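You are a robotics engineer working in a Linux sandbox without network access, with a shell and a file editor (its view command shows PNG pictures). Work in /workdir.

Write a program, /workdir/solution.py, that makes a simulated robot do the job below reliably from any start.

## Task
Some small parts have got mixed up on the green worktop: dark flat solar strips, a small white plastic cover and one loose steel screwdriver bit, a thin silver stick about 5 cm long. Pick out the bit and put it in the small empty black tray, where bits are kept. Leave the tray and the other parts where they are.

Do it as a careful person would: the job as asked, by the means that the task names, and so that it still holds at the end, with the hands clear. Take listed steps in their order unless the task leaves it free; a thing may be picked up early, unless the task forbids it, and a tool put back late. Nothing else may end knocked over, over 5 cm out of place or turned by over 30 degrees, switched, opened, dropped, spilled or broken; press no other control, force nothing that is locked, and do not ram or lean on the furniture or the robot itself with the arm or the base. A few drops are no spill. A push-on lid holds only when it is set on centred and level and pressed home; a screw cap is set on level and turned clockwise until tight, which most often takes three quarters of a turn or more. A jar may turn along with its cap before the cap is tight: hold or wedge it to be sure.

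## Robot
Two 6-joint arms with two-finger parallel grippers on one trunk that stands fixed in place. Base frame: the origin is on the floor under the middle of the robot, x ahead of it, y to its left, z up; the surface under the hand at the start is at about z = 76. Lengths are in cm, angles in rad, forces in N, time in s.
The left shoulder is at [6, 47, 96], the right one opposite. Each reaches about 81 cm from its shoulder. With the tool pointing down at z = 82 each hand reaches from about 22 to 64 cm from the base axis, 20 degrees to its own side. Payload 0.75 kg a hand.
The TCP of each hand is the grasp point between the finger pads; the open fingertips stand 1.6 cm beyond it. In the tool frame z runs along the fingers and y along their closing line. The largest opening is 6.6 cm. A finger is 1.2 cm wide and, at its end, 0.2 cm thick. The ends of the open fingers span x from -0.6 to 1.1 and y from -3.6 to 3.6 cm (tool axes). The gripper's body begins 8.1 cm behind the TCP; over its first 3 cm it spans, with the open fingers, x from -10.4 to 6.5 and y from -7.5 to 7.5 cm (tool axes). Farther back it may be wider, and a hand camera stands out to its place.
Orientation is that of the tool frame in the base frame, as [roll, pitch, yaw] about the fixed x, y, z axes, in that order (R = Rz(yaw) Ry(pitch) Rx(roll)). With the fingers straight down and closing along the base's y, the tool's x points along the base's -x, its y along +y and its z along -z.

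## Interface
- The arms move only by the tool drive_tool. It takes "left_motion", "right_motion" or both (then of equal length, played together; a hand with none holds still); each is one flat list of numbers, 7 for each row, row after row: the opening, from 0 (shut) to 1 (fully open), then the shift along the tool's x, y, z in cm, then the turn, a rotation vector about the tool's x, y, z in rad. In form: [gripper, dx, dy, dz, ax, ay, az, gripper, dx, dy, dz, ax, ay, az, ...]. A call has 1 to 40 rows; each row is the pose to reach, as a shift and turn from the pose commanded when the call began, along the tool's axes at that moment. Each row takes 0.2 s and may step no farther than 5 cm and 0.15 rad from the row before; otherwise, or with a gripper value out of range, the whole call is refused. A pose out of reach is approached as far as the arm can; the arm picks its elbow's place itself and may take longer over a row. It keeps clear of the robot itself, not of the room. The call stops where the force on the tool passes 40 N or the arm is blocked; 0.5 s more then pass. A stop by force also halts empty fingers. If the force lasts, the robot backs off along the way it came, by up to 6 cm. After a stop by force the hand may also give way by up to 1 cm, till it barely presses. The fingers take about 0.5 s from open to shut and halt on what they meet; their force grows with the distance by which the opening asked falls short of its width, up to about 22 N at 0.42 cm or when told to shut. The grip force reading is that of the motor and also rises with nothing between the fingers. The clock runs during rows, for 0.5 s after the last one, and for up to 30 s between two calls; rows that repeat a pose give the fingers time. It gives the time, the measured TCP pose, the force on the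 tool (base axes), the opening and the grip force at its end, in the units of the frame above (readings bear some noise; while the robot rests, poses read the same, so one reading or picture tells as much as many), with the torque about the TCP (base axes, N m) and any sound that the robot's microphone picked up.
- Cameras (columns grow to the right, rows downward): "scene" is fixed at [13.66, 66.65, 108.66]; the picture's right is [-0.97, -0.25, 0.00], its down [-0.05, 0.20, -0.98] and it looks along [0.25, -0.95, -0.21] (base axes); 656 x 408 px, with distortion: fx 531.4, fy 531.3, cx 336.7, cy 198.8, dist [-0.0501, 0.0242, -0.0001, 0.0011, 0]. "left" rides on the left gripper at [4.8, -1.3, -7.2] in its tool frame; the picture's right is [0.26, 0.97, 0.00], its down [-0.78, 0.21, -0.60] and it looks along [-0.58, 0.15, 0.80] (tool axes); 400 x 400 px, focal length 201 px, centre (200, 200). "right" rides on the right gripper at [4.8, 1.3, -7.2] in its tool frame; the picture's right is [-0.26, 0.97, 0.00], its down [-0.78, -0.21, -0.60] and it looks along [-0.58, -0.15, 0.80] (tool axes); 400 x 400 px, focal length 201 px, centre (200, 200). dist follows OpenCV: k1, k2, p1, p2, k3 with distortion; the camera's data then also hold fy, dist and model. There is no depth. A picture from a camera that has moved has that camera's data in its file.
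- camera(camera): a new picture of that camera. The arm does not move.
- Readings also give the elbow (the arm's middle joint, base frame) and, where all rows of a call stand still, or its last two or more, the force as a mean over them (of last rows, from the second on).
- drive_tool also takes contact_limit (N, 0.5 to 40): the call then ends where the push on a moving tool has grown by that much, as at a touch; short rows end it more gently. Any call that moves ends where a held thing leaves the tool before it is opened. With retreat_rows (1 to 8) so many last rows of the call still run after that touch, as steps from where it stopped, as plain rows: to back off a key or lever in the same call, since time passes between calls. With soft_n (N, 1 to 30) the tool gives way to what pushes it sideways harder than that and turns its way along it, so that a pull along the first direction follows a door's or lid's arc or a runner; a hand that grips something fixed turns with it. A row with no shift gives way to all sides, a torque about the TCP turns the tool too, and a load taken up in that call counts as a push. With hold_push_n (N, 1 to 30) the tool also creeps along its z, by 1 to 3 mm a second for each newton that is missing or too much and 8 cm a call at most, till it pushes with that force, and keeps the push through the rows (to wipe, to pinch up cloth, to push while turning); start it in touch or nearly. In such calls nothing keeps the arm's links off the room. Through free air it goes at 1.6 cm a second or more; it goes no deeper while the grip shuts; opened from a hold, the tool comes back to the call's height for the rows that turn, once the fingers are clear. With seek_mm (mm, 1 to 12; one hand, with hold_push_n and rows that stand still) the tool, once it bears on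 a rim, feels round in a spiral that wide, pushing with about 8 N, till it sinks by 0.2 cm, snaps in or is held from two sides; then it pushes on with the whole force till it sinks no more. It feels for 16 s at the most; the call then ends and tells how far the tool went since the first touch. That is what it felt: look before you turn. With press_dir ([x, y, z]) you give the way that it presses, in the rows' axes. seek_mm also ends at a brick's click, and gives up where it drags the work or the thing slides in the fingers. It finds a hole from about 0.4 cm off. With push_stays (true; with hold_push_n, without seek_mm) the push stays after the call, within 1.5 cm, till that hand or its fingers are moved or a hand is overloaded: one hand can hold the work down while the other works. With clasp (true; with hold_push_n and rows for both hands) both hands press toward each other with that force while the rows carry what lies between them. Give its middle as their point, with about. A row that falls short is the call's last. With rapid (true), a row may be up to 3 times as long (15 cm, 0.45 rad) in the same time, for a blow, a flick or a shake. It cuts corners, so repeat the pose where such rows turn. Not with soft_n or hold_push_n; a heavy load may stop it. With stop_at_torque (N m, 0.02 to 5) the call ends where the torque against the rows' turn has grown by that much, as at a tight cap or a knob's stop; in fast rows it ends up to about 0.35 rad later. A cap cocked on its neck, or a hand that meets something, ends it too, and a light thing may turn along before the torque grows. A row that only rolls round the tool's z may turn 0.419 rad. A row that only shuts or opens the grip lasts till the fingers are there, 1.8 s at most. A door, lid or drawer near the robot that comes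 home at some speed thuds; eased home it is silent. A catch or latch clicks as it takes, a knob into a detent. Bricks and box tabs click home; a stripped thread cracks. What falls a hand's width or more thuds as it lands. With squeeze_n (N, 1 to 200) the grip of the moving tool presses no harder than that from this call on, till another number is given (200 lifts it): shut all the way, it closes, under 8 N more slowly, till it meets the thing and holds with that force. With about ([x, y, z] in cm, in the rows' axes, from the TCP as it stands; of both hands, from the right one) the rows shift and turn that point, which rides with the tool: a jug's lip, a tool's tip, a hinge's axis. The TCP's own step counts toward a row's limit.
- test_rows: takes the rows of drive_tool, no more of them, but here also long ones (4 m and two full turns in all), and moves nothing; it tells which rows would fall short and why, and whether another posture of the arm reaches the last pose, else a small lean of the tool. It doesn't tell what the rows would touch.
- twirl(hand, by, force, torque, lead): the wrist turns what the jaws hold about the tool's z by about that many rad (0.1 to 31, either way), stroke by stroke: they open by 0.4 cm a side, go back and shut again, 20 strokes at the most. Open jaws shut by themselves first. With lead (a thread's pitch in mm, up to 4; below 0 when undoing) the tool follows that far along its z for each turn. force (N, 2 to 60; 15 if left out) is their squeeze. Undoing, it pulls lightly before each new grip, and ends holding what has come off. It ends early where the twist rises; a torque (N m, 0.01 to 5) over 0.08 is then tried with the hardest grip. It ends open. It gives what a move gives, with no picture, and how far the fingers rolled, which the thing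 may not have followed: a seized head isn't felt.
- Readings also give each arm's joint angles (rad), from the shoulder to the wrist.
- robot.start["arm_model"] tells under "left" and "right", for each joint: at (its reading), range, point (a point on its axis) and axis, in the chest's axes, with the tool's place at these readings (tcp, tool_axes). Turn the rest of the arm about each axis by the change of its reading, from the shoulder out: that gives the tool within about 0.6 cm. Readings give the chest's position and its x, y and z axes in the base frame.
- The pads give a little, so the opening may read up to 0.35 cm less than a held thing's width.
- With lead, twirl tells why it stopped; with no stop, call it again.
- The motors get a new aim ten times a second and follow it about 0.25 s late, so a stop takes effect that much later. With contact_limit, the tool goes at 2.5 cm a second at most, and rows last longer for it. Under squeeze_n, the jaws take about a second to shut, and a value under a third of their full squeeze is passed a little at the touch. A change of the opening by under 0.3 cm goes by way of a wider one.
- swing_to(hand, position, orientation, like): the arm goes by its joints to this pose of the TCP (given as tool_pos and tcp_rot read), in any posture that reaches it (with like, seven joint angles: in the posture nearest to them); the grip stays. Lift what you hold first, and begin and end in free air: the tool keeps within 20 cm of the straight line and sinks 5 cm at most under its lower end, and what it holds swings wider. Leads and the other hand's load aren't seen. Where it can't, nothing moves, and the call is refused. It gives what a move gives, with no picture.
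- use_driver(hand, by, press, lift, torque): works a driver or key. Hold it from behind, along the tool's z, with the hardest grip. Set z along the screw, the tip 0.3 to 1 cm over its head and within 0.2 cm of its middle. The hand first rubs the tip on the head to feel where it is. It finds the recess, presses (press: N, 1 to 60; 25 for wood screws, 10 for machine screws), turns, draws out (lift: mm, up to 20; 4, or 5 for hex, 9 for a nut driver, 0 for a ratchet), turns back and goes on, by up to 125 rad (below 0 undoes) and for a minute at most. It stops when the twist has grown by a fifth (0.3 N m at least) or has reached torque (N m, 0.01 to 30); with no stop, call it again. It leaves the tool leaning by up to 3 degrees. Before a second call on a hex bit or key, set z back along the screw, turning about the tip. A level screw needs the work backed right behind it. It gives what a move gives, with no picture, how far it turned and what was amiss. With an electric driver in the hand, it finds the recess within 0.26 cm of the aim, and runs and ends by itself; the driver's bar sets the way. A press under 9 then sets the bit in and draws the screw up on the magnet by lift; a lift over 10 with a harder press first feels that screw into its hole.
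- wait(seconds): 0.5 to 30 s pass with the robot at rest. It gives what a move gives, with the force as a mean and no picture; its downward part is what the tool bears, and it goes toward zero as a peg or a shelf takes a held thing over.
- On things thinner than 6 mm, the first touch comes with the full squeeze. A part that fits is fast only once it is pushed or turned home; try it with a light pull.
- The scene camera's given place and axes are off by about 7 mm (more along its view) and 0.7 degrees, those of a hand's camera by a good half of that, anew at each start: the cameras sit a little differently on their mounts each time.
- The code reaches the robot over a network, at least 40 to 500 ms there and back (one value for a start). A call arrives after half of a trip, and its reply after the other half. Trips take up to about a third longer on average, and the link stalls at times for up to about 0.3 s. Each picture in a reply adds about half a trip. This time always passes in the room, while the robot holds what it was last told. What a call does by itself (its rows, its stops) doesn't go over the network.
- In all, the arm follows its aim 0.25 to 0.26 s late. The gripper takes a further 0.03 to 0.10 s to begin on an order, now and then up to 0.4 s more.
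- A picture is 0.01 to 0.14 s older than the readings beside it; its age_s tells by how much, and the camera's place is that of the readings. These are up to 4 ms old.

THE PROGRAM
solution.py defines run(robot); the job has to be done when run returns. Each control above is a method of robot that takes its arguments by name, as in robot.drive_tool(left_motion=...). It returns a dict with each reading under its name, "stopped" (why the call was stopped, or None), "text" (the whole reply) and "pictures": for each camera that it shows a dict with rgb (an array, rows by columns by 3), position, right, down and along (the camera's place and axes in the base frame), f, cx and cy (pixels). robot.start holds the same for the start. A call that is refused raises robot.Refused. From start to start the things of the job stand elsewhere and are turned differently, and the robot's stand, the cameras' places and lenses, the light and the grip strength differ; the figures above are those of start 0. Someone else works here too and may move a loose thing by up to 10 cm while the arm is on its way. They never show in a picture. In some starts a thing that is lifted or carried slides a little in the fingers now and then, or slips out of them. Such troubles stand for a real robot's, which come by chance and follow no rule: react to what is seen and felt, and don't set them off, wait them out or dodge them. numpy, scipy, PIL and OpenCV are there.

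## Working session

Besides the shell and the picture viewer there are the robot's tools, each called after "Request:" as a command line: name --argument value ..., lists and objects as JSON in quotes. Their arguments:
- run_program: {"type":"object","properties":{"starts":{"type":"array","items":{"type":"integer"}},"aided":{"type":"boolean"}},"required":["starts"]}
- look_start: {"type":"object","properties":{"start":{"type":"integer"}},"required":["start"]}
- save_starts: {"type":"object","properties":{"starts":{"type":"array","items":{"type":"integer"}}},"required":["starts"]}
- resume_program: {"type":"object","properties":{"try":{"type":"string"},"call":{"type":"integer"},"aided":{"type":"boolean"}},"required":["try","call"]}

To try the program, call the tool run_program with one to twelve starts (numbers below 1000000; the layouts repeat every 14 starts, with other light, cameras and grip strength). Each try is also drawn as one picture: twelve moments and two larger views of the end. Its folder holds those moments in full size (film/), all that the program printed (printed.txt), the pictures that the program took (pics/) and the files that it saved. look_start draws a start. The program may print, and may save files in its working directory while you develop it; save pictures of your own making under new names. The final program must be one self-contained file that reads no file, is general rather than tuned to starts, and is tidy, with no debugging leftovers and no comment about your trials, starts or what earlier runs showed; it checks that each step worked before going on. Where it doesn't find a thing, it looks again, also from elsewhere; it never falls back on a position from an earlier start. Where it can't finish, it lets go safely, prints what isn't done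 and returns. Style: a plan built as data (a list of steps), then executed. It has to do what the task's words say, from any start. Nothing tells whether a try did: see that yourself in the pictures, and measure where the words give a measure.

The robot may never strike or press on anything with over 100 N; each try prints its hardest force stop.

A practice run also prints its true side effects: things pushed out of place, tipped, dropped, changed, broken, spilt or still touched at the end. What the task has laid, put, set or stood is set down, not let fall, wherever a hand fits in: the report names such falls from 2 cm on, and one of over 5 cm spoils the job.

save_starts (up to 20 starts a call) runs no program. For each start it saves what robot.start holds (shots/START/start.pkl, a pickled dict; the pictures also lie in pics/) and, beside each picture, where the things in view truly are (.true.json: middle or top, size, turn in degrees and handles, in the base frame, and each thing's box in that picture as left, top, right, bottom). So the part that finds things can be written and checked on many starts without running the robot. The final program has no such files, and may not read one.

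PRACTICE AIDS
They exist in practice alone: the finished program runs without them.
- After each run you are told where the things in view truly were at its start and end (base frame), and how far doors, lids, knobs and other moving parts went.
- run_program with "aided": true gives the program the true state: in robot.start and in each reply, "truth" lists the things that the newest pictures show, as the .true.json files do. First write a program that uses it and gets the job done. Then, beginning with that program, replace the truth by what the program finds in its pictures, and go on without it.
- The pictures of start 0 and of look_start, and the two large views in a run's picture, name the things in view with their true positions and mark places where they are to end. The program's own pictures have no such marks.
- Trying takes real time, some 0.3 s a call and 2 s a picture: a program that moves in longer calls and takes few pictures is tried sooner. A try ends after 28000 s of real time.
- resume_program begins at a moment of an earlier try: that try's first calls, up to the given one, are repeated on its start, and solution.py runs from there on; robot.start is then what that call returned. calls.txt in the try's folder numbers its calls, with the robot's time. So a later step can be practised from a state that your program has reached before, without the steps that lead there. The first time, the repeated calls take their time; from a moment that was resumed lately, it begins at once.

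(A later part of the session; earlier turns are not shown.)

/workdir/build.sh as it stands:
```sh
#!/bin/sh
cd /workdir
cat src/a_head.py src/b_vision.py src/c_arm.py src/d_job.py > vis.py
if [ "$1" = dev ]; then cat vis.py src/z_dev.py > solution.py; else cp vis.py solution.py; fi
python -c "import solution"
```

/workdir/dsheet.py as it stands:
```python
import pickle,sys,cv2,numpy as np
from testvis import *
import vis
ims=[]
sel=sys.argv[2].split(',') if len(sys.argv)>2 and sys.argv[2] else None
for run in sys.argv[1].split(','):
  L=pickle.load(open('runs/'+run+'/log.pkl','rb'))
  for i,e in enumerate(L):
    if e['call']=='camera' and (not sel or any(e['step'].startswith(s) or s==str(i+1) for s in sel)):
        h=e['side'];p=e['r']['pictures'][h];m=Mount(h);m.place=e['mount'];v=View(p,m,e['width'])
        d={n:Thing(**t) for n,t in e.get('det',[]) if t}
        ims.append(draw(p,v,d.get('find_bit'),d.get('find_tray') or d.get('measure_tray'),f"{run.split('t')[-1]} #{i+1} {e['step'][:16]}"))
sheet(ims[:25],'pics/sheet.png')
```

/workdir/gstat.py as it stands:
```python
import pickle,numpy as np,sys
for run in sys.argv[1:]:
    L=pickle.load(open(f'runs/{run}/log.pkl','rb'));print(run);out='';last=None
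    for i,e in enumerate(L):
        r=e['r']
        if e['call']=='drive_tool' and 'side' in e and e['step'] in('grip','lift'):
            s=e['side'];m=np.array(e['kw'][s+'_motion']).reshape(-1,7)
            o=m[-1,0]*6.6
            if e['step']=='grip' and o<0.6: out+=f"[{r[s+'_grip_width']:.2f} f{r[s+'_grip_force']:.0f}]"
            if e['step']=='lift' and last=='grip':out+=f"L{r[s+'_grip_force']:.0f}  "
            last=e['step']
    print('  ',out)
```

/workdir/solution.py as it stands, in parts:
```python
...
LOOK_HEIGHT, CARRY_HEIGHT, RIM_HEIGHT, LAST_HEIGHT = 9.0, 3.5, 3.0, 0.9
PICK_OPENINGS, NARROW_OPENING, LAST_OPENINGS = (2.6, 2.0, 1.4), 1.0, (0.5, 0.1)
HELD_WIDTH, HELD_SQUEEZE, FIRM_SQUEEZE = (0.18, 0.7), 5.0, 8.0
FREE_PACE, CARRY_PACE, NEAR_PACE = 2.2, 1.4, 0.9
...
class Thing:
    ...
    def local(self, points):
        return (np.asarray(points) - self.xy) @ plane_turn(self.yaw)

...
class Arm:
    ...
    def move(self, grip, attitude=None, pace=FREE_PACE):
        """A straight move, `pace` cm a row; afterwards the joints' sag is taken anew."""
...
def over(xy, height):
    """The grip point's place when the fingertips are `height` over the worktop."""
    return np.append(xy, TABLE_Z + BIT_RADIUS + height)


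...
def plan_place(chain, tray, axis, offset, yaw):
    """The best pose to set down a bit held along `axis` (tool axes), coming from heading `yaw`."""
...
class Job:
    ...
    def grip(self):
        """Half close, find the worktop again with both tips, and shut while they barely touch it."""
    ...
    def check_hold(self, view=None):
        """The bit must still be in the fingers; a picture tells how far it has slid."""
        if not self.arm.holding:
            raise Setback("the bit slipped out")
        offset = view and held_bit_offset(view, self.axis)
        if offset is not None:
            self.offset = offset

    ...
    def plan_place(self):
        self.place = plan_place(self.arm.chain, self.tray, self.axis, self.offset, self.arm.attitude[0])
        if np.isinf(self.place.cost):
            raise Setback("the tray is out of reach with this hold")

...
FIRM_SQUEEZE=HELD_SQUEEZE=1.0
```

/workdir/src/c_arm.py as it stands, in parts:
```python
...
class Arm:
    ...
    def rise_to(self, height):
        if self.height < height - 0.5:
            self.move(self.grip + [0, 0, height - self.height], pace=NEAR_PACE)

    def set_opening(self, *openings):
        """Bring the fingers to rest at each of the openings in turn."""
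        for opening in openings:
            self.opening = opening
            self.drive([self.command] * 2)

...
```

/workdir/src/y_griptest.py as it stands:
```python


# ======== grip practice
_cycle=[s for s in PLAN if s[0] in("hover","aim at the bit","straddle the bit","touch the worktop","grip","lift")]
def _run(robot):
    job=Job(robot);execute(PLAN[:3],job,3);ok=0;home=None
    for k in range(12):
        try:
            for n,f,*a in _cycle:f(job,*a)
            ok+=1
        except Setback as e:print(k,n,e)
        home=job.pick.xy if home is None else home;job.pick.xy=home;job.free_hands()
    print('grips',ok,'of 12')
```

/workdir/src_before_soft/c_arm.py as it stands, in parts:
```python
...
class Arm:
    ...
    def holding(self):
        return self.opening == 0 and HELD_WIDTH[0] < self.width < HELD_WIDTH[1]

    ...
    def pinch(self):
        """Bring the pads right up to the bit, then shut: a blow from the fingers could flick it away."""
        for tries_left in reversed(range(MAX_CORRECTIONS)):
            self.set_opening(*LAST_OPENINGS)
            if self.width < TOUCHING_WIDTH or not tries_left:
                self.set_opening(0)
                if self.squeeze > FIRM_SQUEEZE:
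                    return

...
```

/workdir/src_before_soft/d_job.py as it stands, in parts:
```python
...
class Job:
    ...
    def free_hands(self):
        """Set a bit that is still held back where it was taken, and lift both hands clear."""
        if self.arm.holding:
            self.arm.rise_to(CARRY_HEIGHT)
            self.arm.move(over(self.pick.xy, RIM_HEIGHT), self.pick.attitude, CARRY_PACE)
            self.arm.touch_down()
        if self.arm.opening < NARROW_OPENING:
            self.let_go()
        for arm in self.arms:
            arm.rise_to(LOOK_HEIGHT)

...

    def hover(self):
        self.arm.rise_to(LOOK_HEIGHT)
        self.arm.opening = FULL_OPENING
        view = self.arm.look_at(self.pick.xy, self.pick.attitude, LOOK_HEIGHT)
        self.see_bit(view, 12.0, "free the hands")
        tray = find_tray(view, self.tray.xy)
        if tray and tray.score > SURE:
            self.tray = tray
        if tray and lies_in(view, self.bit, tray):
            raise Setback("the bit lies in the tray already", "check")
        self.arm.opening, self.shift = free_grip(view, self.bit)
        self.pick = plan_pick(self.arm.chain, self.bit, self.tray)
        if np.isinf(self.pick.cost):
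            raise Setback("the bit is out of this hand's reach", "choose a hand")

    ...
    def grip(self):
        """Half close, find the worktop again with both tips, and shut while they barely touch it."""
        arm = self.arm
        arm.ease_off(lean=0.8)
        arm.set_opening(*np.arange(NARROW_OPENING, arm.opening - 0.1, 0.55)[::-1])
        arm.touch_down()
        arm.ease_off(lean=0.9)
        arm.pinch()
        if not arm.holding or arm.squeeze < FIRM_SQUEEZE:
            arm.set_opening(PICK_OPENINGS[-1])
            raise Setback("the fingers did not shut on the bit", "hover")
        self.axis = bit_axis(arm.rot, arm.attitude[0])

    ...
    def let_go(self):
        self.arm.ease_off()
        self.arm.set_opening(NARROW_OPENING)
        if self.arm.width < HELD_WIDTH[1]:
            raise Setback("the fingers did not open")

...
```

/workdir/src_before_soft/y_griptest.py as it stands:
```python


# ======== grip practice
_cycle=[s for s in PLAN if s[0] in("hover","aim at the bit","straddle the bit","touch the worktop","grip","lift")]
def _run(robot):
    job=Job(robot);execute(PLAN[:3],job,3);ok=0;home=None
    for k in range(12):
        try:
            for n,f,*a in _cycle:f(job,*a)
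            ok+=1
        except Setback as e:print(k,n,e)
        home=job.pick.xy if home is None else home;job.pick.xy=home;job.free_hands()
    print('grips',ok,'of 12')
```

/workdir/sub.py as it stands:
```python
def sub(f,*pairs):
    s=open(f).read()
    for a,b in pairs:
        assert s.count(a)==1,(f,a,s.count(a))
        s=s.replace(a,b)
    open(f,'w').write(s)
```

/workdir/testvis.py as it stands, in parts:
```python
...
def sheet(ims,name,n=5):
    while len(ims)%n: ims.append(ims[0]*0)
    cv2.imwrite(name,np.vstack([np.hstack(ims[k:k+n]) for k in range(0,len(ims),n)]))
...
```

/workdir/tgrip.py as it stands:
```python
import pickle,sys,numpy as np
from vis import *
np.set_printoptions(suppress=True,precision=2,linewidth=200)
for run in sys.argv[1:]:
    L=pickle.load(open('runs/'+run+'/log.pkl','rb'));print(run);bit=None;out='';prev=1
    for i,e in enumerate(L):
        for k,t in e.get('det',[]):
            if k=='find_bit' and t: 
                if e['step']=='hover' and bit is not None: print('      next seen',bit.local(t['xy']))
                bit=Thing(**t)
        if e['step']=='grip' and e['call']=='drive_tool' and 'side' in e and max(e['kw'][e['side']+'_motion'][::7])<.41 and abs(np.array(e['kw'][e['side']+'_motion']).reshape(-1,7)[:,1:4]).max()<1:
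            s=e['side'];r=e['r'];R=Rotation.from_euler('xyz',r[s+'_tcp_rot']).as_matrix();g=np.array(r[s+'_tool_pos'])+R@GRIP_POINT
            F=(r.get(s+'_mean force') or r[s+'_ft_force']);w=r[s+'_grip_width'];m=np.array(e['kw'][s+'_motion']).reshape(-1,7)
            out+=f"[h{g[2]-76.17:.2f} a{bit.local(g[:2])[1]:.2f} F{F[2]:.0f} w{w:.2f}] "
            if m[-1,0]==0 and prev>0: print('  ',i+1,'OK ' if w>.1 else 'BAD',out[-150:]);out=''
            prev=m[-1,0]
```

Request:
run_program --starts '[14]'

```text
start 14: the program ran to its end; ended at 599 s after 434 calls; force stops 0; side effects: none; picture: runs/021_start14/film.png
truly, at the start (base frame, cm): spare bit middle [38.5, 2.0, 76.2], turned -90.0 degrees; bit box middle [46.3, 6.8, 77.1], turned 109.0 degrees; plug cover middle [39.0, -11.5, 76.2], turned -70.0 degrees; solar panel middle [37.0, -5.5, 76.1], turned 15.0 degrees; yellow-ringed torch plug slider middle [57.2, -20.3, 78.9], slid to 0.0 (shut 0.0, open 1.6); green-ringed torch middle [63.5, -11.5, 78.3], turned -92.0 degrees; solar panel middle [37.0, 9.5, 76.1], turned -20.0 degrees; yellow-ringed torch middle [63.5, -20.0, 78.3], turned 93.0 degrees; unscrewed torch middle [63.0, -1.0, 78.3], turned -89.0 degrees; yellow-ringed torch switch middle [65.7, -19.9, 80.4], slid to -0.0 (shut 0.0, open 0.5); solar panel middle [39.0, 15.0, 76.1], turned 10.0 degrees; unscrewed torch middle [63.0, 7.5, 78.3], turned -94.0 degrees; lens ring middle [71.5, -11.7, 79.1], turned -92.0 degrees; lens ring middle [71.5, -19.6, 79.1], turned 93.0 degrees; wiping cloth middle [60.8, -36.5, 76.1], its own corners [[53.7, -29.9, 76.1], [54.6, -42.5, 76.3], [67.0, -42.8, 76.4], [66.3, -30.2, 76.2]], 100% lying open; unscrewed torch middle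 [63.0, 16.0, 78.3], turned -86.0 degrees
truly, at the end (base frame, cm): spare bit middle [38.5, 0.1, 76.2], turned 92.0 degrees; bit box middle [46.3, 6.8, 77.1], turned 109.0 degrees; solar panel middle [37.0, -5.5, 76.1], turned 15.0 degrees; solar panel middle [37.0, 9.5, 76.1], turned -20.0 degrees; solar panel middle [39.0, 15.0, 76.1], turned 10.0 degrees; plug cover middle [39.0, -11.5, 76.2], turned -70.0 degrees; unscrewed torch middle [63.0, -1.0, 78.3], turned -89.0 degrees; unscrewed torch middle [63.0, 7.5, 78.3], turned -94.0 degrees; unscrewed torch middle [63.0, 16.0, 78.3], turned -86.0 degrees; green-ringed torch middle [63.5, -11.5, 78.3], turned -92.0 degrees; yellow-ringed torch plug slider middle [57.2, -20.3, 78.9], slid to 0.0 (shut 0.0, open 1.6); yellow-ringed torch middle [63.5, -20.0, 78.3], turned 93.0 degrees; yellow-ringed torch switch middle [65.7, -19.9, 80.4], slid to -0.0 (shut 0.0, open 0.5); lens ring middle [71.5, -11.7, 79.1], turned -92.0 degrees; wiping cloth middle [60.8, -36.5, 76.1], its own corners [[53.7, -29.9, 76.1], [54.6, -42.5, 76.3], [67.0, -42.8, 76.4], [66.3, -30.2, 76.2]], 100% lying open; lens ring middle [71.5, -19.6, 79.1], turned 93.0 degrees
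truly, parts that move: yellow-ringed torch plug slider slides from 0 (shut) to 16 (open) mm: 0 at the start, 0 to 0 on the way, 0 at the end; yellow-ringed torch switch slides from 0 (shut) to 5 (open) mm: -0 at the start, -0 to -0 on the way, -0 at the end
0.55 0.15 None -> 0.28 8.8
0.55 0.2 None -> 0.22 32.7
2 grip stopped in row 4 (left hand): the held thing left the tool; the commanded pose is now the measured one
0.34 0 10 -> 0.28 11.6
0.55 0.15 None -> 0.28 8.6
0.55 0.2 None -> 0.31 5.8
0.58 0.24 None -> 0.31 3.8
0.34 0 10 -> 0.28 11.6
0.55 0.15 None -> 0.28 8.2
0.55 0.2 None -> 0.22 33.0
0.58 0.24 None -> 0.64 0.0
10 grip the fingers did not shut on the bit
0.34 0 10 -> 0.0 17.9
11 grip the fingers did not shut on the bit
grips 9 of 12
```

```bash
cd /workdir && python gstat.py 021_start14
```

```text
021_start14
   [0.64 f1][0.28 f9]L9  [0.53 f0][0.22 f33]L33  [0.50 f0][0.31 f6][0.31 f6][0.31 f6][0.31 f6][0.31 f6][0.31 f6][0.31 f6][0.31 f6][0.31 f6][0.31 f6][0.31 f6][0.31 f6][0.31 f6][0.31 f6][0.31 f6][0.31 f6][0.31 f6][0.34 f1][0.28 f12]L11  [0.62 f0][0.28 f9]L9  [0.64 f0][0.31 f6]L6  [0.48 f0][0.31 f4]L4  [0.39 f2][0.28 f12]L12  [0.62 f1][0.28 f8]L9  [0.48 f0][0.22 f33]L33  [0.62 f2][0.64 f0][0.42 f0][0.00 f18]
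```

```bash
cd /workdir && cp src_before_soft/[a-d]_*.py src/ && rm -r src_before_soft && python - <<'E'
from sub import sub
sub('src/c_arm.py',("return self.opening == 0 and HELD_WIDTH[0] < self.width < HELD_WIDTH[1]","return self.squeeze > FIRM_SQUEEZE and HELD_WIDTH[0] < self.width < HELD_WIDTH[1]"),
 ('"""Bring the pads right up to the bit, then shut: a blow from the fingers could flick it away."""','"""Bring the pads right up to the bit and only then shut, so that they do not strike it."""'))
sub('src/d_job.py',("""        if not arm.holding or arm.squeeze < FIRM_SQUEEZE:
            arm.set_opening(PICK_OPENINGS[-1])
""","""        if not arm.holding:
"""),
("""        if self.arm.opening < NARROW_OPENING:
            self.let_go()""","""        if self.arm.opening < NARROW_OPENING and self.arm.width > HELD_WIDTH[0]:
            self.let_go()"""),
("""    def hover(self):
        self.arm.rise_to(LOOK_HEIGHT)
""","""    def hover(self):
        self.free_hands()
"""),
("""        self.arm.set_opening(NARROW_OPENING)
""","""        self.arm.set_opening(max(NARROW_OPENING, self.arm.width + 0.7))
"""))
E
./build.sh dev && cat src/y_griptest.py >> solution.py
```

```text
(no output)
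```

Request:
run_program --starts '[14]'

```text
start 14: the program ran to its end; ended at 651 s after 478 calls; force stops 0; side effects: none; picture: runs/022_start14/film.png
truly, at the start (base frame, cm): spare bit middle [38.5, 2.0, 76.2], turned -90.0 degrees; bit box middle [46.3, 6.8, 77.1], turned 109.0 degrees; plug cover middle [39.0, -11.5, 76.2], turned -70.0 degrees; solar panel middle [37.0, -5.5, 76.1], turned 15.0 degrees; yellow-ringed torch plug slider middle [57.2, -20.3, 78.9], slid to 0.0 (shut 0.0, open 1.6); green-ringed torch middle [63.5, -11.5, 78.3], turned -92.0 degrees; solar panel middle [37.0, 9.5, 76.1], turned -20.0 degrees; yellow-ringed torch middle [63.5, -20.0, 78.3], turned 93.0 degrees; unscrewed torch middle [63.0, -1.0, 78.3], turned -89.0 degrees; yellow-ringed torch switch middle [65.7, -19.9, 80.4], slid to -0.0 (shut 0.0, open 0.5); solar panel middle [39.0, 15.0, 76.1], turned 10.0 degrees; unscrewed torch middle [63.0, 7.5, 78.3], turned -94.0 degrees; lens ring middle [71.5, -11.7, 79.1], turned -92.0 degrees; lens ring middle [71.5, -19.6, 79.1], turned 93.0 degrees; wiping cloth middle [60.8, -36.5, 76.1], its own corners [[53.7, -29.9, 76.1], [54.6, -42.5, 76.3], [67.0, -42.8, 76.4], [66.3, -30.2, 76.2]], 100% lying open; unscrewed torch middle [63.0, 16.0, 78.3], turned -86.0 degrees
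truly, at the end (base frame, cm): spare bit middle [38.0, 2.0, 76.2], turned -94.0 degrees; bit box middle [45.5, 1.7, 77.1], turned 109.0 degrees; solar panel middle [37.0, 9.5, 76.1], turned -20.0 degrees; solar panel middle [37.0, -5.5, 76.1], turned 15.0 degrees; solar panel middle [39.0, 15.0, 76.1], turned 10.0 degrees; plug cover middle [39.0, -11.5, 76.2], turned -70.0 degrees; unscrewed torch middle [63.0, -1.0, 78.3], turned -89.0 degrees; unscrewed torch middle [63.0, 7.5, 78.3], turned -94.0 degrees; unscrewed torch middle [63.0, 16.0, 78.3], turned -86.0 degrees; green-ringed torch middle [63.5, -11.5, 78.3], turned -92.0 degrees; yellow-ringed torch plug slider middle [57.2, -20.3, 78.9], slid to 0.0 (shut 0.0, open 1.6); yellow-ringed torch middle [63.5, -20.0, 78.3], turned 93.0 degrees; yellow-ringed torch switch middle [65.7, -19.9, 80.4], slid to -0.0 (shut 0.0, open 0.5); lens ring middle [71.5, -11.7, 79.1], turned -92.0 degrees; wiping cloth middle [60.8, -36.5, 76.1], its own corners [[53.7, -29.9, 76.1], [54.6, -42.5, 76.3], [67.0, -42.8, 76.4], [66.3, -30.2, 76.2]], 100% lying open; lens ring middle [71.5, -19.6, 79.1], turned 93.0 degrees
truly, parts that move: yellow-ringed torch plug slider slides from 0 (shut) to 16 (open) mm: 0 at the start, 0 to 0 on the way, 0 at the end; yellow-ringed torch switch slides from 0 (shut) to 5 (open) mm: -0 at the start, -0 to -0 on the way, -0 at the end
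grips 12 of 12
```

```bash
cd /workdir && python gstat.py 022_start14; python tgrip.py 022_start14 | grep -A1 BAD | cut -c1-170
```

```text
022_start14
   [0.45 f1][0.39 f2][0.22 f33]L32  [0.36 f0][0.22 f34]L33  [0.36 f3][0.25 f33]L33  [0.34 f2][0.22 f33]L33  [0.39 f2][0.22 f33]L33  [0.34 f3][0.22 f33]L33  [0.34 f0][0.22 f33]L33  [0.36 f0][0.22 f33]L33  [0.34 f0][0.22 f33]L33  [0.34 f0][0.22 f33]L34  [0.34 f1][0.22 f33]L33  [0.39 f0][0.22 f33]L33  
```

```bash
cd /workdir && cat > src/y_droptest.py <<'E'


# ======== drop practice
_drops=[(0.0,0.45),(0.45,1.0)]
_carry=[s for s in PLAN if s[0]=='carry'][0][1]
def _faulty(job):
    if _drops:
        a=job.arm;rng=np.random.default_rng(int(abs(a.grip.sum())*1e4));f=rng.uniform(*_drops.pop(0))
        job.plan_place();p=job.place
        a.move(a.grip+f*(over(p.xy,CARRY_HEIGHT)-a.grip),a.attitude+f*(p.attitude-a.attitude),CARRY_PACE)
        a.set_opening(0.7,0);print('dropped at %.2f'%f,job.tray.local(a.grip[:2]).round(1));job.check_hold()
    _carry(job)
PLAN=[('carry',_faulty) if s[0]=='carry' else s for s in PLAN]
E
./build.sh dev && cat src/y_droptest.py >> solution.py
```

```text
(no output)
```

Request:
run_program --starts '[1,3,4,6,9,12]'

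```text
start 1: the program ran to its end; ended at 350 s after 155 calls; force stops 0; side effects: none; picture: runs/023_start1/film.png
truly, at the start (base frame, cm): spare bit middle [33.5, 2.0, 76.2], turned -90.0 degrees; bit box middle [41.7, 0.9, 77.1], turned -8.0 degrees; plug cover middle [34.0, -11.5, 76.2], turned -70.0 degrees; yellow-ringed torch plug slider middle [52.2, -20.3, 78.9], slid to 0.0 (shut 0.0, open 1.6); solar panel middle [34.0, 15.0, 76.1], turned 10.0 degrees; solar panel middle [32.0, 9.5, 76.1], turned -20.0 degrees; solar panel middle [32.0, -5.5, 76.1], turned 15.0 degrees; green-ringed torch middle [58.5, -11.5, 78.3], turned -92.0 degrees; yellow-ringed torch middle [58.5, -20.0, 78.3], turned 93.0 degrees; yellow-ringed torch switch middle [60.7, -19.9, 80.4], slid to -0.0 (shut 0.0, open 0.5); unscrewed torch middle [58.0, -1.0, 78.3], turned -89.0 degrees; unscrewed torch middle [58.0, 16.0, 78.3], turned -86.0 degrees; unscrewed torch middle [58.0, 7.5, 78.3], turned -94.0 degrees; lens ring middle [66.5, -19.6, 79.1], turned 93.0 degrees; lens ring middle [66.5, -11.7, 79.1], turned -92.0 degrees; wiping cloth middle [55.8, -36.5, 76.1], its own corners [[48.8, -29.9, 76.1], [49.6, -42.5, 76.3], [62.0, -42.8, 76.4], [61.4, -30.2, 76.2]], 100% lying open
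truly, at the end (base frame, cm): spare bit middle [39.7, 2.8, 77.6], turned -139.0 degrees; bit box middle [41.7, 0.9, 77.1], turned -8.0 degrees; solar panel middle [34.0, 15.0, 76.1], turned 10.0 degrees; yellow-ringed torch plug slider middle [52.2, -20.3, 78.9], slid to 0.0 (shut 0.0, open 1.6); plug cover middle [34.0, -11.5, 76.2], turned -70.0 degrees; solar panel middle [32.0, 9.5, 76.1], turned -20.0 degrees; wiping cloth middle [55.8, -36.5, 76.1], its own corners [[48.8, -29.9, 76.1], [49.6, -42.5, 76.3], [62.0, -42.8, 76.4], [61.4, -30.2, 76.2]], 100% lying open; yellow-ringed torch middle [58.5, -20.0, 78.3], turned 93.0 degrees; solar panel middle [32.0, -5.5, 76.1], turned 15.0 degrees; yellow-ringed torch switch middle [60.7, -19.9, 80.4], slid to -0.0 (shut 0.0, open 0.5); unscrewed torch middle [58.0, 16.0, 78.3], turned -86.0 degrees; torch plug slider middle [51.9, 7.9, 76.6], slid to 0.0 (shut 0.0, open 1.6); green-ringed torch middle [58.5, -11.5, 78.3], turned -92.0 degrees; unscrewed torch middle [58.0, 7.5, 78.3], turned -94.0 degrees; lens ring middle [66.5, -19.6, 79.1], turned 93.0 degrees; screwdriver cord middle [66.8, 39.9, 76.6]
truly, parts that move: yellow-ringed torch plug slider slides from 0 (shut) to 16 (open) mm: 0 at the start, 0 to 0 on the way, 0 at the end; yellow-ringed torch switch slides from 0 (shut) to 5 (open) mm: -0 at the start, -0 to -0 on the way, -0 at the end; torch plug slider slides from 0 (shut) to 16 (open) mm: 0 at the start, 0 to 0 on the way, 0 at the end
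dropped at 0.05 [-7.6  0.1]
carry: the bit slipped out
dropped at 0.80 [-2.   0.5]
carry: the bit slipped out
hover: the bit is not where it was
hover: the bit has been moved
hover: the bit has been moved
hover: the bit has been moved
hover: the bit has been moved
hover: the bit has been moved
hover: the bit has been moved
aim at the bit: the bit is not where it was
hover: the bit is not where it was
hover: the bit has been moved
hover: the bit has been moved
hover: the bit is not where it was
hover: the bit has been moved
hover: the bit has been moved
aim at the bit: the bit is not where it was
Not done: the bit has not been seen lying in the tray.

start 3: the program ran to its end; ended at 175 s after 107 calls; force stops 0; side effects: none; picture: runs/023_start3/film.png
truly, at the start (base frame, cm): spare bit middle [38.5, 7.0, 76.2], turned -90.0 degrees; bit box middle [48.4, 14.7, 77.1], turned 9.0 degrees; solar panel middle [37.0, -0.5, 76.1], turned 15.0 degrees; plug cover middle [39.0, -6.5, 76.2], turned -70.0 degrees; solar panel middle [39.0, 20.0, 76.1], turned 10.0 degrees; solar panel middle [37.0, 14.5, 76.1], turned -20.0 degrees; yellow-ringed torch plug slider middle [57.2, -15.3, 78.9], slid to 0.0 (shut 0.0, open 1.6); green-ringed torch middle [63.5, -6.5, 78.3], turned -92.0 degrees; unscrewed torch middle [63.0, 4.0, 78.3], turned -89.0 degrees; unscrewed torch middle [63.0, 21.0, 78.3], turned -86.0 degrees; yellow-ringed torch middle [63.5, -15.0, 78.3], turned 93.0 degrees; unscrewed torch middle [63.0, 12.5, 78.3], turned -94.0 degrees; yellow-ringed torch switch middle [65.7, -14.9, 80.4], slid to -0.0 (shut 0.0, open 0.5); lens ring middle [71.5, -6.7, 79.1], turned -92.0 degrees; lens ring middle [71.5, -14.6, 79.1],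 turned 93.0 degrees; wiping cloth middle [60.8, -31.5, 76.1], its own corners [[53.8, -24.9, 76.1], [54.6, -37.5, 76.3], [67.0, -37.8, 76.4], [66.4, -25.2, 76.2]], 100% lying open
truly, at the end (base frame, cm): spare bit middle [48.8, 20.6, 76.6], turned -99.0 degrees; bit box middle [48.6, 20.4, 77.1], turned 11.0 degrees; solar panel middle [39.0, 20.0, 76.1], turned 10.0 degrees; solar panel middle [37.0, 14.5, 76.1], turned -20.0 degrees; plug cover middle [39.0, -6.5, 76.2], turned -70.0 degrees; yellow-ringed torch plug slider middle [57.2, -15.3, 78.9], slid to 0.0 (shut 0.0, open 1.6); wiping cloth middle [60.8, -31.5, 76.1], its own corners [[53.8, -24.9, 76.1], [54.6, -37.5, 76.3], [67.0, -37.8, 76.4], [66.4, -25.2, 76.2]], 100% lying open; solar panel middle [37.0, -0.5, 76.1], turned 15.0 degrees; unscrewed torch middle [63.0, 21.0, 78.3], turned -86.0 degrees; yellow-ringed torch middle [63.5, -15.0, 78.3], turned 93.0 degrees; yellow-ringed torch switch middle [65.7, -14.9, 80.4], slid to -0.0 (shut 0.0, open 0.5); unscrewed torch middle [63.0, 12.5, 78.3], turned -94.0 degrees; green-ringed torch middle [63.5, -6.5, 78.3], turned -92.0 degrees; unscrewed torch middle [63.0, 4.0, 78.3], turned -89.0 degrees
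truly, parts that move: yellow-ringed torch plug slider slides from 0 (shut) to 16 (open) mm: 0 at the start, 0 to 0 on the way, 0 at the end; yellow-ringed torch switch slides from 0 (shut) to 5 (open) mm: -0 at the start, -0 to -0 on the way, -0 at the end
dropped at 0.42 [-5.9 -3.6]
carry: the bit slipped out
dropped at 0.99 [0. 0.]
carry: the bit slipped out
Done: the bit lies in the tray.

start 4: the program ran to its end; ended at 202 s after 113 calls; force stops 0; side effects: none; picture: runs/023_start4/film.png
truly, at the start (base frame, cm): spare bit middle [38.5, -3.0, 76.2], turned -90.0 degrees; bit box middle [48.0, -1.2, 77.1], turned -175.0 degrees; plug cover middle [39.0, -16.5, 76.2], turned -70.0 degrees; solar panel middle [37.0, -10.5, 76.1], turned 15.0 degrees; yellow-ringed torch plug slider middle [57.2, -25.3, 78.9], slid to 0.0 (shut 0.0, open 1.6); solar panel middle [39.0, 10.0, 76.1], turned 10.0 degrees; solar panel middle [37.0, 4.5, 76.1], turned -20.0 degrees; yellow-ringed torch middle [63.5, -25.0, 78.3], turned 93.0 degrees; green-ringed torch middle [63.5, -16.5, 78.3], turned -92.0 degrees; yellow-ringed torch switch middle [65.7, -24.9, 80.4], slid to -0.0 (shut 0.0, open 0.5); unscrewed torch middle [63.0, -6.0, 78.3], turned -89.0 degrees; wiping cloth middle [60.7, -41.5, 76.1], its own corners [[53.7, -34.9, 76.1], [54.6, -47.5, 76.3], [67.0, -47.8, 76.4], [66.3, -35.2, 76.2]], 100% lying open; fitted reflector middle [70.1, -24.7, 78.8], turned 93.0 degrees; fitted reflector middle [70.1, -16.7, 78.8], turned -92.0 degrees; unscrewed torch middle [63.0, 11.0, 78.3], turned -86.0 degrees; lens ring middle [71.5, -24.6, 79.1], turned 93.0 degrees
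truly, at the end (base frame, cm): spare bit middle [47.9, 4.7, 76.6], turned 139.0 degrees; bit box middle [47.7, 4.8, 77.1], turned -175.0 degrees; plug cover middle [39.0, -16.5, 76.2], turned -70.0 degrees; solar panel middle [39.0, 10.0, 76.1], turned 10.0 degrees; solar panel middle [37.0, -10.5, 76.1], turned 15.0 degrees; yellow-ringed torch plug slider middle [57.2, -25.3, 78.9], slid to 0.0 (shut 0.0, open 1.6); solar panel middle [37.0, 4.5, 76.1], turned -20.0 degrees; yellow-ringed torch middle [63.5, -25.0, 78.3], turned 93.0 degrees; yellow-ringed torch switch middle [65.7, -24.9, 80.4], slid to -0.0 (shut 0.0, open 0.5); green-ringed torch middle [63.5, -16.5, 78.3], turned -92.0 degrees; wiping cloth middle [60.7, -41.5, 76.1], its own corners [[53.7, -34.9, 76.1], [54.6, -47.5, 76.3], [67.0, -47.8, 76.4], [66.3, -35.2, 76.2]], 100% lying open; unscrewed torch middle [63.0, 11.0, 78.3], turned -86.0 degrees; fitted reflector middle [70.1, -24.7, 78.8], turned 93.0 degrees; unscrewed torch middle [63.0, -6.0, 78.3], turned -89.0 degrees; lens ring middle [71.5, -24.6, 79.1], turned 93.0 degrees; unscrewed torch middle [63.0, 2.5, 78.3], turned -94.0 degrees
truly, parts that move: yellow-ringed torch plug slider slides from 0 (shut) to 16 (open) mm: 0 at the start, 0 to 0 on the way, 0 at the end; yellow-ringed torch switch slides from 0 (shut) to 5 (open) mm: -0 at the start, -0 to -0 on the way, -0 at the end; torch plug slider slides from 0 (shut) to 16 (open) mm: 0 at the start, 0 to 0 on the way, 0 at the end
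dropped at 0.40 [-5.8  0.1]
carry: the bit slipped out
dropped at 0.64 [-2.2  0.1]
carry: the bit slipped out
Done: the bit lies in the tray.

start 6: the program ran to its end; ended at 206 s after 112 calls; force stops 0; side effects: none; picture: runs/023_start6/film.png
truly, at the start (base frame, cm): spare bit middle [33.5, 7.0, 76.2], turned -90.0 degrees; bit box middle [41.5, 1.6, 77.1], turned -66.0 degrees; solar panel middle [34.0, 20.0, 76.1], turned 10.0 degrees; solar panel middle [32.0, 14.5, 76.1], turned -20.0 degrees; plug cover middle [34.0, -6.5, 76.2], turned -70.0 degrees; unscrewed torch middle [58.0, 21.0, 78.3], turned -86.0 degrees; solar panel middle [32.0, -0.5, 76.1], turned 15.0 degrees; unscrewed torch middle [58.0, 12.5, 78.3], turned -94.0 degrees; yellow-ringed torch plug slider middle [52.2, -15.3, 78.9], slid to 0.0 (shut 0.0, open 1.6); unscrewed torch middle [58.0, 4.0, 78.3], turned -89.0 degrees; yellow-ringed torch middle [58.5, -15.0, 78.3], turned 93.0 degrees; green-ringed torch middle [58.5, -6.5, 78.3], turned -92.0 degrees; yellow-ringed torch switch middle [60.7, -14.9, 80.4], slid to -0.0 (shut 0.0, open 0.5); wiping cloth middle [55.8, -31.5, 76.1], its own corners [[48.7, -24.9, 76.1], [49.6, -37.5, 76.3], [62.0, -37.8, 76.4], [61.3, -25.2, 76.2]], 100% lying open; lens ring middle [66.5, -14.6, 79.1], turned 93.0 degrees; lens ring middle [66.5, -6.7, 79.1], turned -92.0 degrees
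truly, at the end (base frame, cm): spare bit middle [41.5, 1.8, 76.6], turned -137.0 degrees; bit box middle [41.5, 1.5, 77.1], turned -66.0 degrees; solar panel middle [34.0, 20.0, 76.1], turned 10.0 degrees; solar panel middle [32.0, 14.5, 76.1], turned -20.0 degrees; yellow-ringed torch plug slider middle [52.2, -15.3, 78.9], slid to 0.0 (shut 0.0, open 1.6); plug cover middle [34.0, -6.5, 76.2], turned -70.0 degrees; wiping cloth middle [55.8, -31.5, 76.1], its own corners [[48.7, -24.9, 76.1], [49.6, -37.5, 76.3], [62.0, -37.8, 76.4], [61.3, -25.2, 76.2]], 100% lying open; unscrewed torch middle [58.0, 21.0, 78.3], turned -86.0 degrees; yellow-ringed torch middle [58.5, -15.0, 78.3], turned 93.0 degrees; yellow-ringed torch switch middle [60.7, -14.9, 80.4], slid to -0.0 (shut 0.0, open 0.5); unscrewed torch middle [58.0, 12.5, 78.3], turned -94.0 degrees; solar panel middle [32.0, -0.5, 76.1], turned 15.0 degrees; green-ringed torch middle [58.5, -6.5, 78.3], turned -92.0 degrees; unscrewed torch middle [58.0, 4.0, 78.3], turned -89.0 degrees; lens ring middle [66.5, -14.6, 79.1], turned 93.0 degrees
truly, parts that move: yellow-ringed torch plug slider slides from 0 (shut) to 16 (open) mm: 0 at the start, 0 to 0 on the way, 0 at the end; yellow-ringed torch switch slides from 0 (shut) to 5 (open) mm: -0 at the start, -0 to -0 on the way, -0 at the end
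dropped at 0.25 [-5.3 -4.3]
carry: the bit slipped out
dropped at 0.70 [-1.4 -1.6]
carry: the bit slipped out
Done: the bit lies in the tray.

start 9: the program ran to its end; ended at 154 s after 79 calls; force stops 0; side effects: none; picture: runs/023_start9/film.png
truly, at the start (base frame, cm): spare bit middle [33.5, -3.0, 76.2], turned -90.0 degrees; bit box middle [43.1, -10.5, 77.1], turned -95.0 degrees; solar panel middle [32.0, 4.5, 76.1], turned -20.0 degrees; solar panel middle [34.0, 10.0, 76.1], turned 10.0 degrees; solar panel middle [32.0, -10.5, 76.1], turned 15.0 degrees; unscrewed torch middle [58.0, 2.5, 78.3], turned -94.0 degrees; unscrewed torch middle [58.0, 11.0, 78.3], turned -86.0 degrees; plug cover middle [34.0, -16.5, 76.2], turned -70.0 degrees; unscrewed torch middle [58.0, -6.0, 78.3], turned -89.0 degrees; yellow-ringed torch plug slider middle [52.2, -25.3, 78.9], slid to 0.0 (shut 0.0, open 1.6); yellow-ringed torch middle [58.5, -25.0, 78.3], turned 93.0 degrees; yellow-ringed torch switch middle [60.7, -24.9, 80.4], slid to -0.0 (shut 0.0, open 0.5); green-ringed torch middle [58.5, -16.5, 78.3], turned -92.0 degrees; wiping cloth middle [55.7, -41.5, 76.1], its own corners [[48.7, -34.9, 76.1], [49.6, -47.5, 76.3], [62.0, -47.8, 76.4], [61.3, -35.2, 76.2]], 100% lying open; lens ring middle [66.5, -24.6, 79.1], turned 93.0 degrees; lens ring middle [66.5, -16.7, 79.1], turned -92.0 degrees
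truly, at the end (base frame, cm): spare bit middle [41.9, -11.3, 76.6], turned 172.0 degrees; bit box middle [43.1, -10.5, 77.1], turned -95.0 degrees; plug cover middle [34.0, -16.5, 76.2], turned -70.0 degrees; yellow-ringed torch plug slider middle [52.2, -25.3, 78.9], slid to 0.0 (shut 0.0, open 1.6); solar panel middle [34.0, 10.0, 76.1], turned 10.0 degrees; solar panel middle [32.0, -10.5, 76.1], turned 15.0 degrees; yellow-ringed torch middle [58.5, -25.0, 78.3], turned 93.0 degrees; yellow-ringed torch switch middle [60.7, -24.9, 80.4], slid to -0.0 (shut 0.0, open 0.5); solar panel middle [32.0, 4.5, 76.1], turned -20.0 degrees; green-ringed torch middle [58.5, -16.5, 78.3], turned -92.0 degrees; wiping cloth middle [55.7, -41.5, 76.1], its own corners [[48.7, -34.9, 76.1], [49.6, -47.5, 76.3], [62.0, -47.8, 76.4], [61.3, -35.2, 76.2]], 100% lying open; unscrewed torch middle [58.0, 11.0, 78.3], turned -86.0 degrees; lens ring middle [66.5, -24.6, 79.1], turned 93.0 degrees; unscrewed torch middle [58.0, -6.0, 78.3], turned -89.0 degrees; screwdriver cord middle [66.8, 34.9, 76.6]; unscrewed torch middle [58.0, 2.5, 78.3], turned -94.0 degrees
truly, parts that move: yellow-ringed torch plug slider slides from 0 (shut) to 16 (open) mm: 0 at the start, 0 to 0 on the way, 0 at the end; yellow-ringed torch switch slides from 0 (shut) to 5 (open) mm: -0 at the start, -0 to -0 on the way, -0 at the end
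dropped at 0.17 [5.2 8.5]
carry: the bit slipped out
dropped at 0.83 [1.  1.4]
carry: the bit slipped out
hover: the bit lies in the tray already
Done: the bit lies in the tray.

start 12: the program ran to its end; ended at 275 s after 149 calls; force stops 0; side effects: none; picture: runs/023_start12/film.png
truly, at the start (base frame, cm): spare bit middle [43.5, 2.0, 76.2], turned -90.0 degrees; bit box middle [52.1, 7.1, 77.1], turned 164.0 degrees; solar panel middle [44.0, 15.0, 76.1], turned 10.0 degrees; solar panel middle [42.0, -5.5, 76.1], turned 15.0 degrees; solar panel middle [42.0, 9.5, 76.1], turned -20.0 degrees; plug cover middle [44.0, -11.5, 76.2], turned -70.0 degrees; unscrewed torch middle [68.0, 16.0, 78.3], turned -86.0 degrees; unscrewed torch middle [68.0, 7.5, 78.3], turned -94.0 degrees; green-ringed torch middle [68.5, -11.5, 78.3], turned -92.0 degrees; unscrewed torch middle [68.0, -1.0, 78.3], turned -89.0 degrees; yellow-ringed torch middle [68.5, -20.0, 78.3], turned 93.0 degrees
truly, at the end (base frame, cm): spare bit middle [53.1, 7.0, 76.6], turned 54.0 degrees; bit box middle [53.2, 6.8, 77.1], turned 163.0 degrees; solar panel middle [44.0, 15.0, 76.1], turned 10.0 degrees; plug cover middle [44.0, -11.5, 76.2], turned -70.0 degrees; solar panel middle [42.0, 9.5, 76.1], turned -20.0 degrees; solar panel middle [42.0, -5.5, 76.1], turned 15.0 degrees; yellow-ringed torch plug slider middle [62.2, -20.3, 78.9], slid to 0.0 (shut 0.0, open 1.6); wiping cloth middle [65.8, -36.5, 76.1], its own corners [[58.8, -29.9, 76.1], [59.6, -42.5, 76.3], [72.0, -42.8, 76.4], [71.4, -30.2, 76.2]], 100% lying open; yellow-ringed torch middle [68.5, -20.0, 78.3], turned 93.0 degrees; unscrewed torch middle [68.0, 16.0, 78.3], turned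 -86.0 degrees; green-ringed torch middle [68.5, -11.5, 78.3], turned -92.0 degrees
truly, parts that move: yellow-ringed torch switch slides from 0 (shut) to 5 (open) mm: -0 at the start, -0 to -0 on the way, -0 at the end; yellow-ringed torch plug slider slides from 0 (shut) to 16 (open) mm: 0 at the start, 0 to 0 on the way, 0 at the end; torch plug slider slides from 0 (shut) to 16 (open) mm: 0 at the start, 0 to 0 on the way, 0 at the end
dropped at 0.19 [-5.2 -6.1]
carry: the bit slipped out
dropped at 0.58 [-2.5 -2.6]
carry: the bit slipped out
straddle the bit: the hand bears on something
straddle the bit: the hand bears on something
straddle the bit: the hand bears on something
straddle the bit: the hand bears on something
Done: the bit lies in the tray.
```

```bash
cd /workdir && grep -n -A75 "SETBACK the bit slipped out" runs/023_start12/dev.txt | grep -v "measure_tray\|row h" | sed -n '45,100p' | cut -c1-150; python - <<'E'
import pickle
for run in('023_start12','023_start1'):
    L=pickle.load(open(f'/workdir/runs/{run}/log.pkl','rb'))
    print(run,[(i+1,e['step'][:5]) for i,e in enumerate(L) if e['call']=='camera' and i>66][:24])
E
```

```text
023_start12 [(69, 'aim a'), (74, 'surve'), (75, 'surve'), (78, 'hover'), (80, 'aim a'), (85, 'surve'), (86, 'surve'), (89, 'hover'), (91, 'aim a'), (96, 'surve'), (97, 'surve'), (100, 'hover'), (102, 'aim a'), (107, 'surve'), (108, 'surve'), (111, 'hover'), (113, 'aim a'), (115, 'strad'), (130, 'lift'), (132, 'carry'), (134, 'aim a'), (136, 'enter'), (147, 'check')]
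023_start1 [(68, 'surve'), (71, 'hover'), (75, 'surve'), (76, 'surve'), (79, 'hover'), (83, 'hover'), (87, 'surve'), (88, 'surve'), (91, 'hover'), (94, 'hover'), (98, 'hover'), (102, 'surve'), (103, 'surve'), (106, 'hover'), (109, 'hover'), (111, 'aim a'), (114, 'hover'), (117, 'surve'), (118, 'surve'), (121, 'hover'), (125, 'surve'), (126, 'surve'), (129, 'hover'), (133, 'hover')]
```

```bash
cd /workdir && python dsheet.py 023_start12 "74,75,78,80,113" && cp pics/sheet.png pics/s12.png && python dsheet.py 023_start1 "75,76,79,83,109" && python -c "
from PIL import Image
a=Image.open('pics/s12.png');b=Image.open('pics/sheet.png');c=Image.new('RGB',(2000,800));c.paste(a,(0,0));c.paste(b,(0,400));c.save('pics/both.png')"; grep -v "measure_tray\|row h" runs/023_start12/dev.txt | sed -n '/# 7[6-9] /,/# 8[3-4] /p' | cut -c1-170 | head -30
```

```text
   move right # 76 t 142.6 [ 34.   -29.   100.17] err [ 0.06 -0.09  0.44] att [ 1.3  -0.01  0.26] e [-0.   -0.01  0.01] lag [-1. 34.  1. -6. -4.  1.] play [-1. -1.  1.  1
hover
   move left # 77 t 145.8 [45.14  5.62 85.17] err [ 0.29  0.64 -0.55] att [-0.35  0.01  0.34] e [-0.    0.01 -0.01] lag [ 2.  8. 17.  4. 12. -2.] play [-1.  1. -1. -1. -1
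      find_bit (array([47.2 ,  4.69]), -20, 's 0.91 L 5.0 z 0.0')
      find_tray (array([52.54,  7.26]), -18, 's 0.97 L 7.5 z -0.3')
      free (2.6, 0.0)
aim at the bit
   move left # 79 t 149.0 [47.2   4.69 79.17] err [ 0.11 -0.12 -0.13] att [-0.35  0.    0.35] e [-0.  0. -0.] lag [  2.  17.   3.   9.  18. -11.] play [-1.  1. -1. -1. -1
      find_bit (array([47.24,  4.56]), -20, 's 0.95 L 5.2 z 0.0')
straddle the bit
  SETBACK the hand bears on something
free the hands
   move left # 82 t 153.4 [47.51  4.35 85.17] err [-0.26  0.23 -0.31] att [-0.35 -0.01  0.38] e None lag [-1. 51. 28.  1. -5.  5.] play [-0.1 -1.  -1.   1.   1.  -1. ] Fz
survey
   move left # 83 t 156.6 [ 30.5   13.   100.17] err [ 0.12 -0.24  0.7 ] att [-0.45 -0.02  0.32] e [ 0.   -0.02  0.02] lag [-6. 42.  5.  6. -9. -2.] play [ 1. -1.  1.  1.
```

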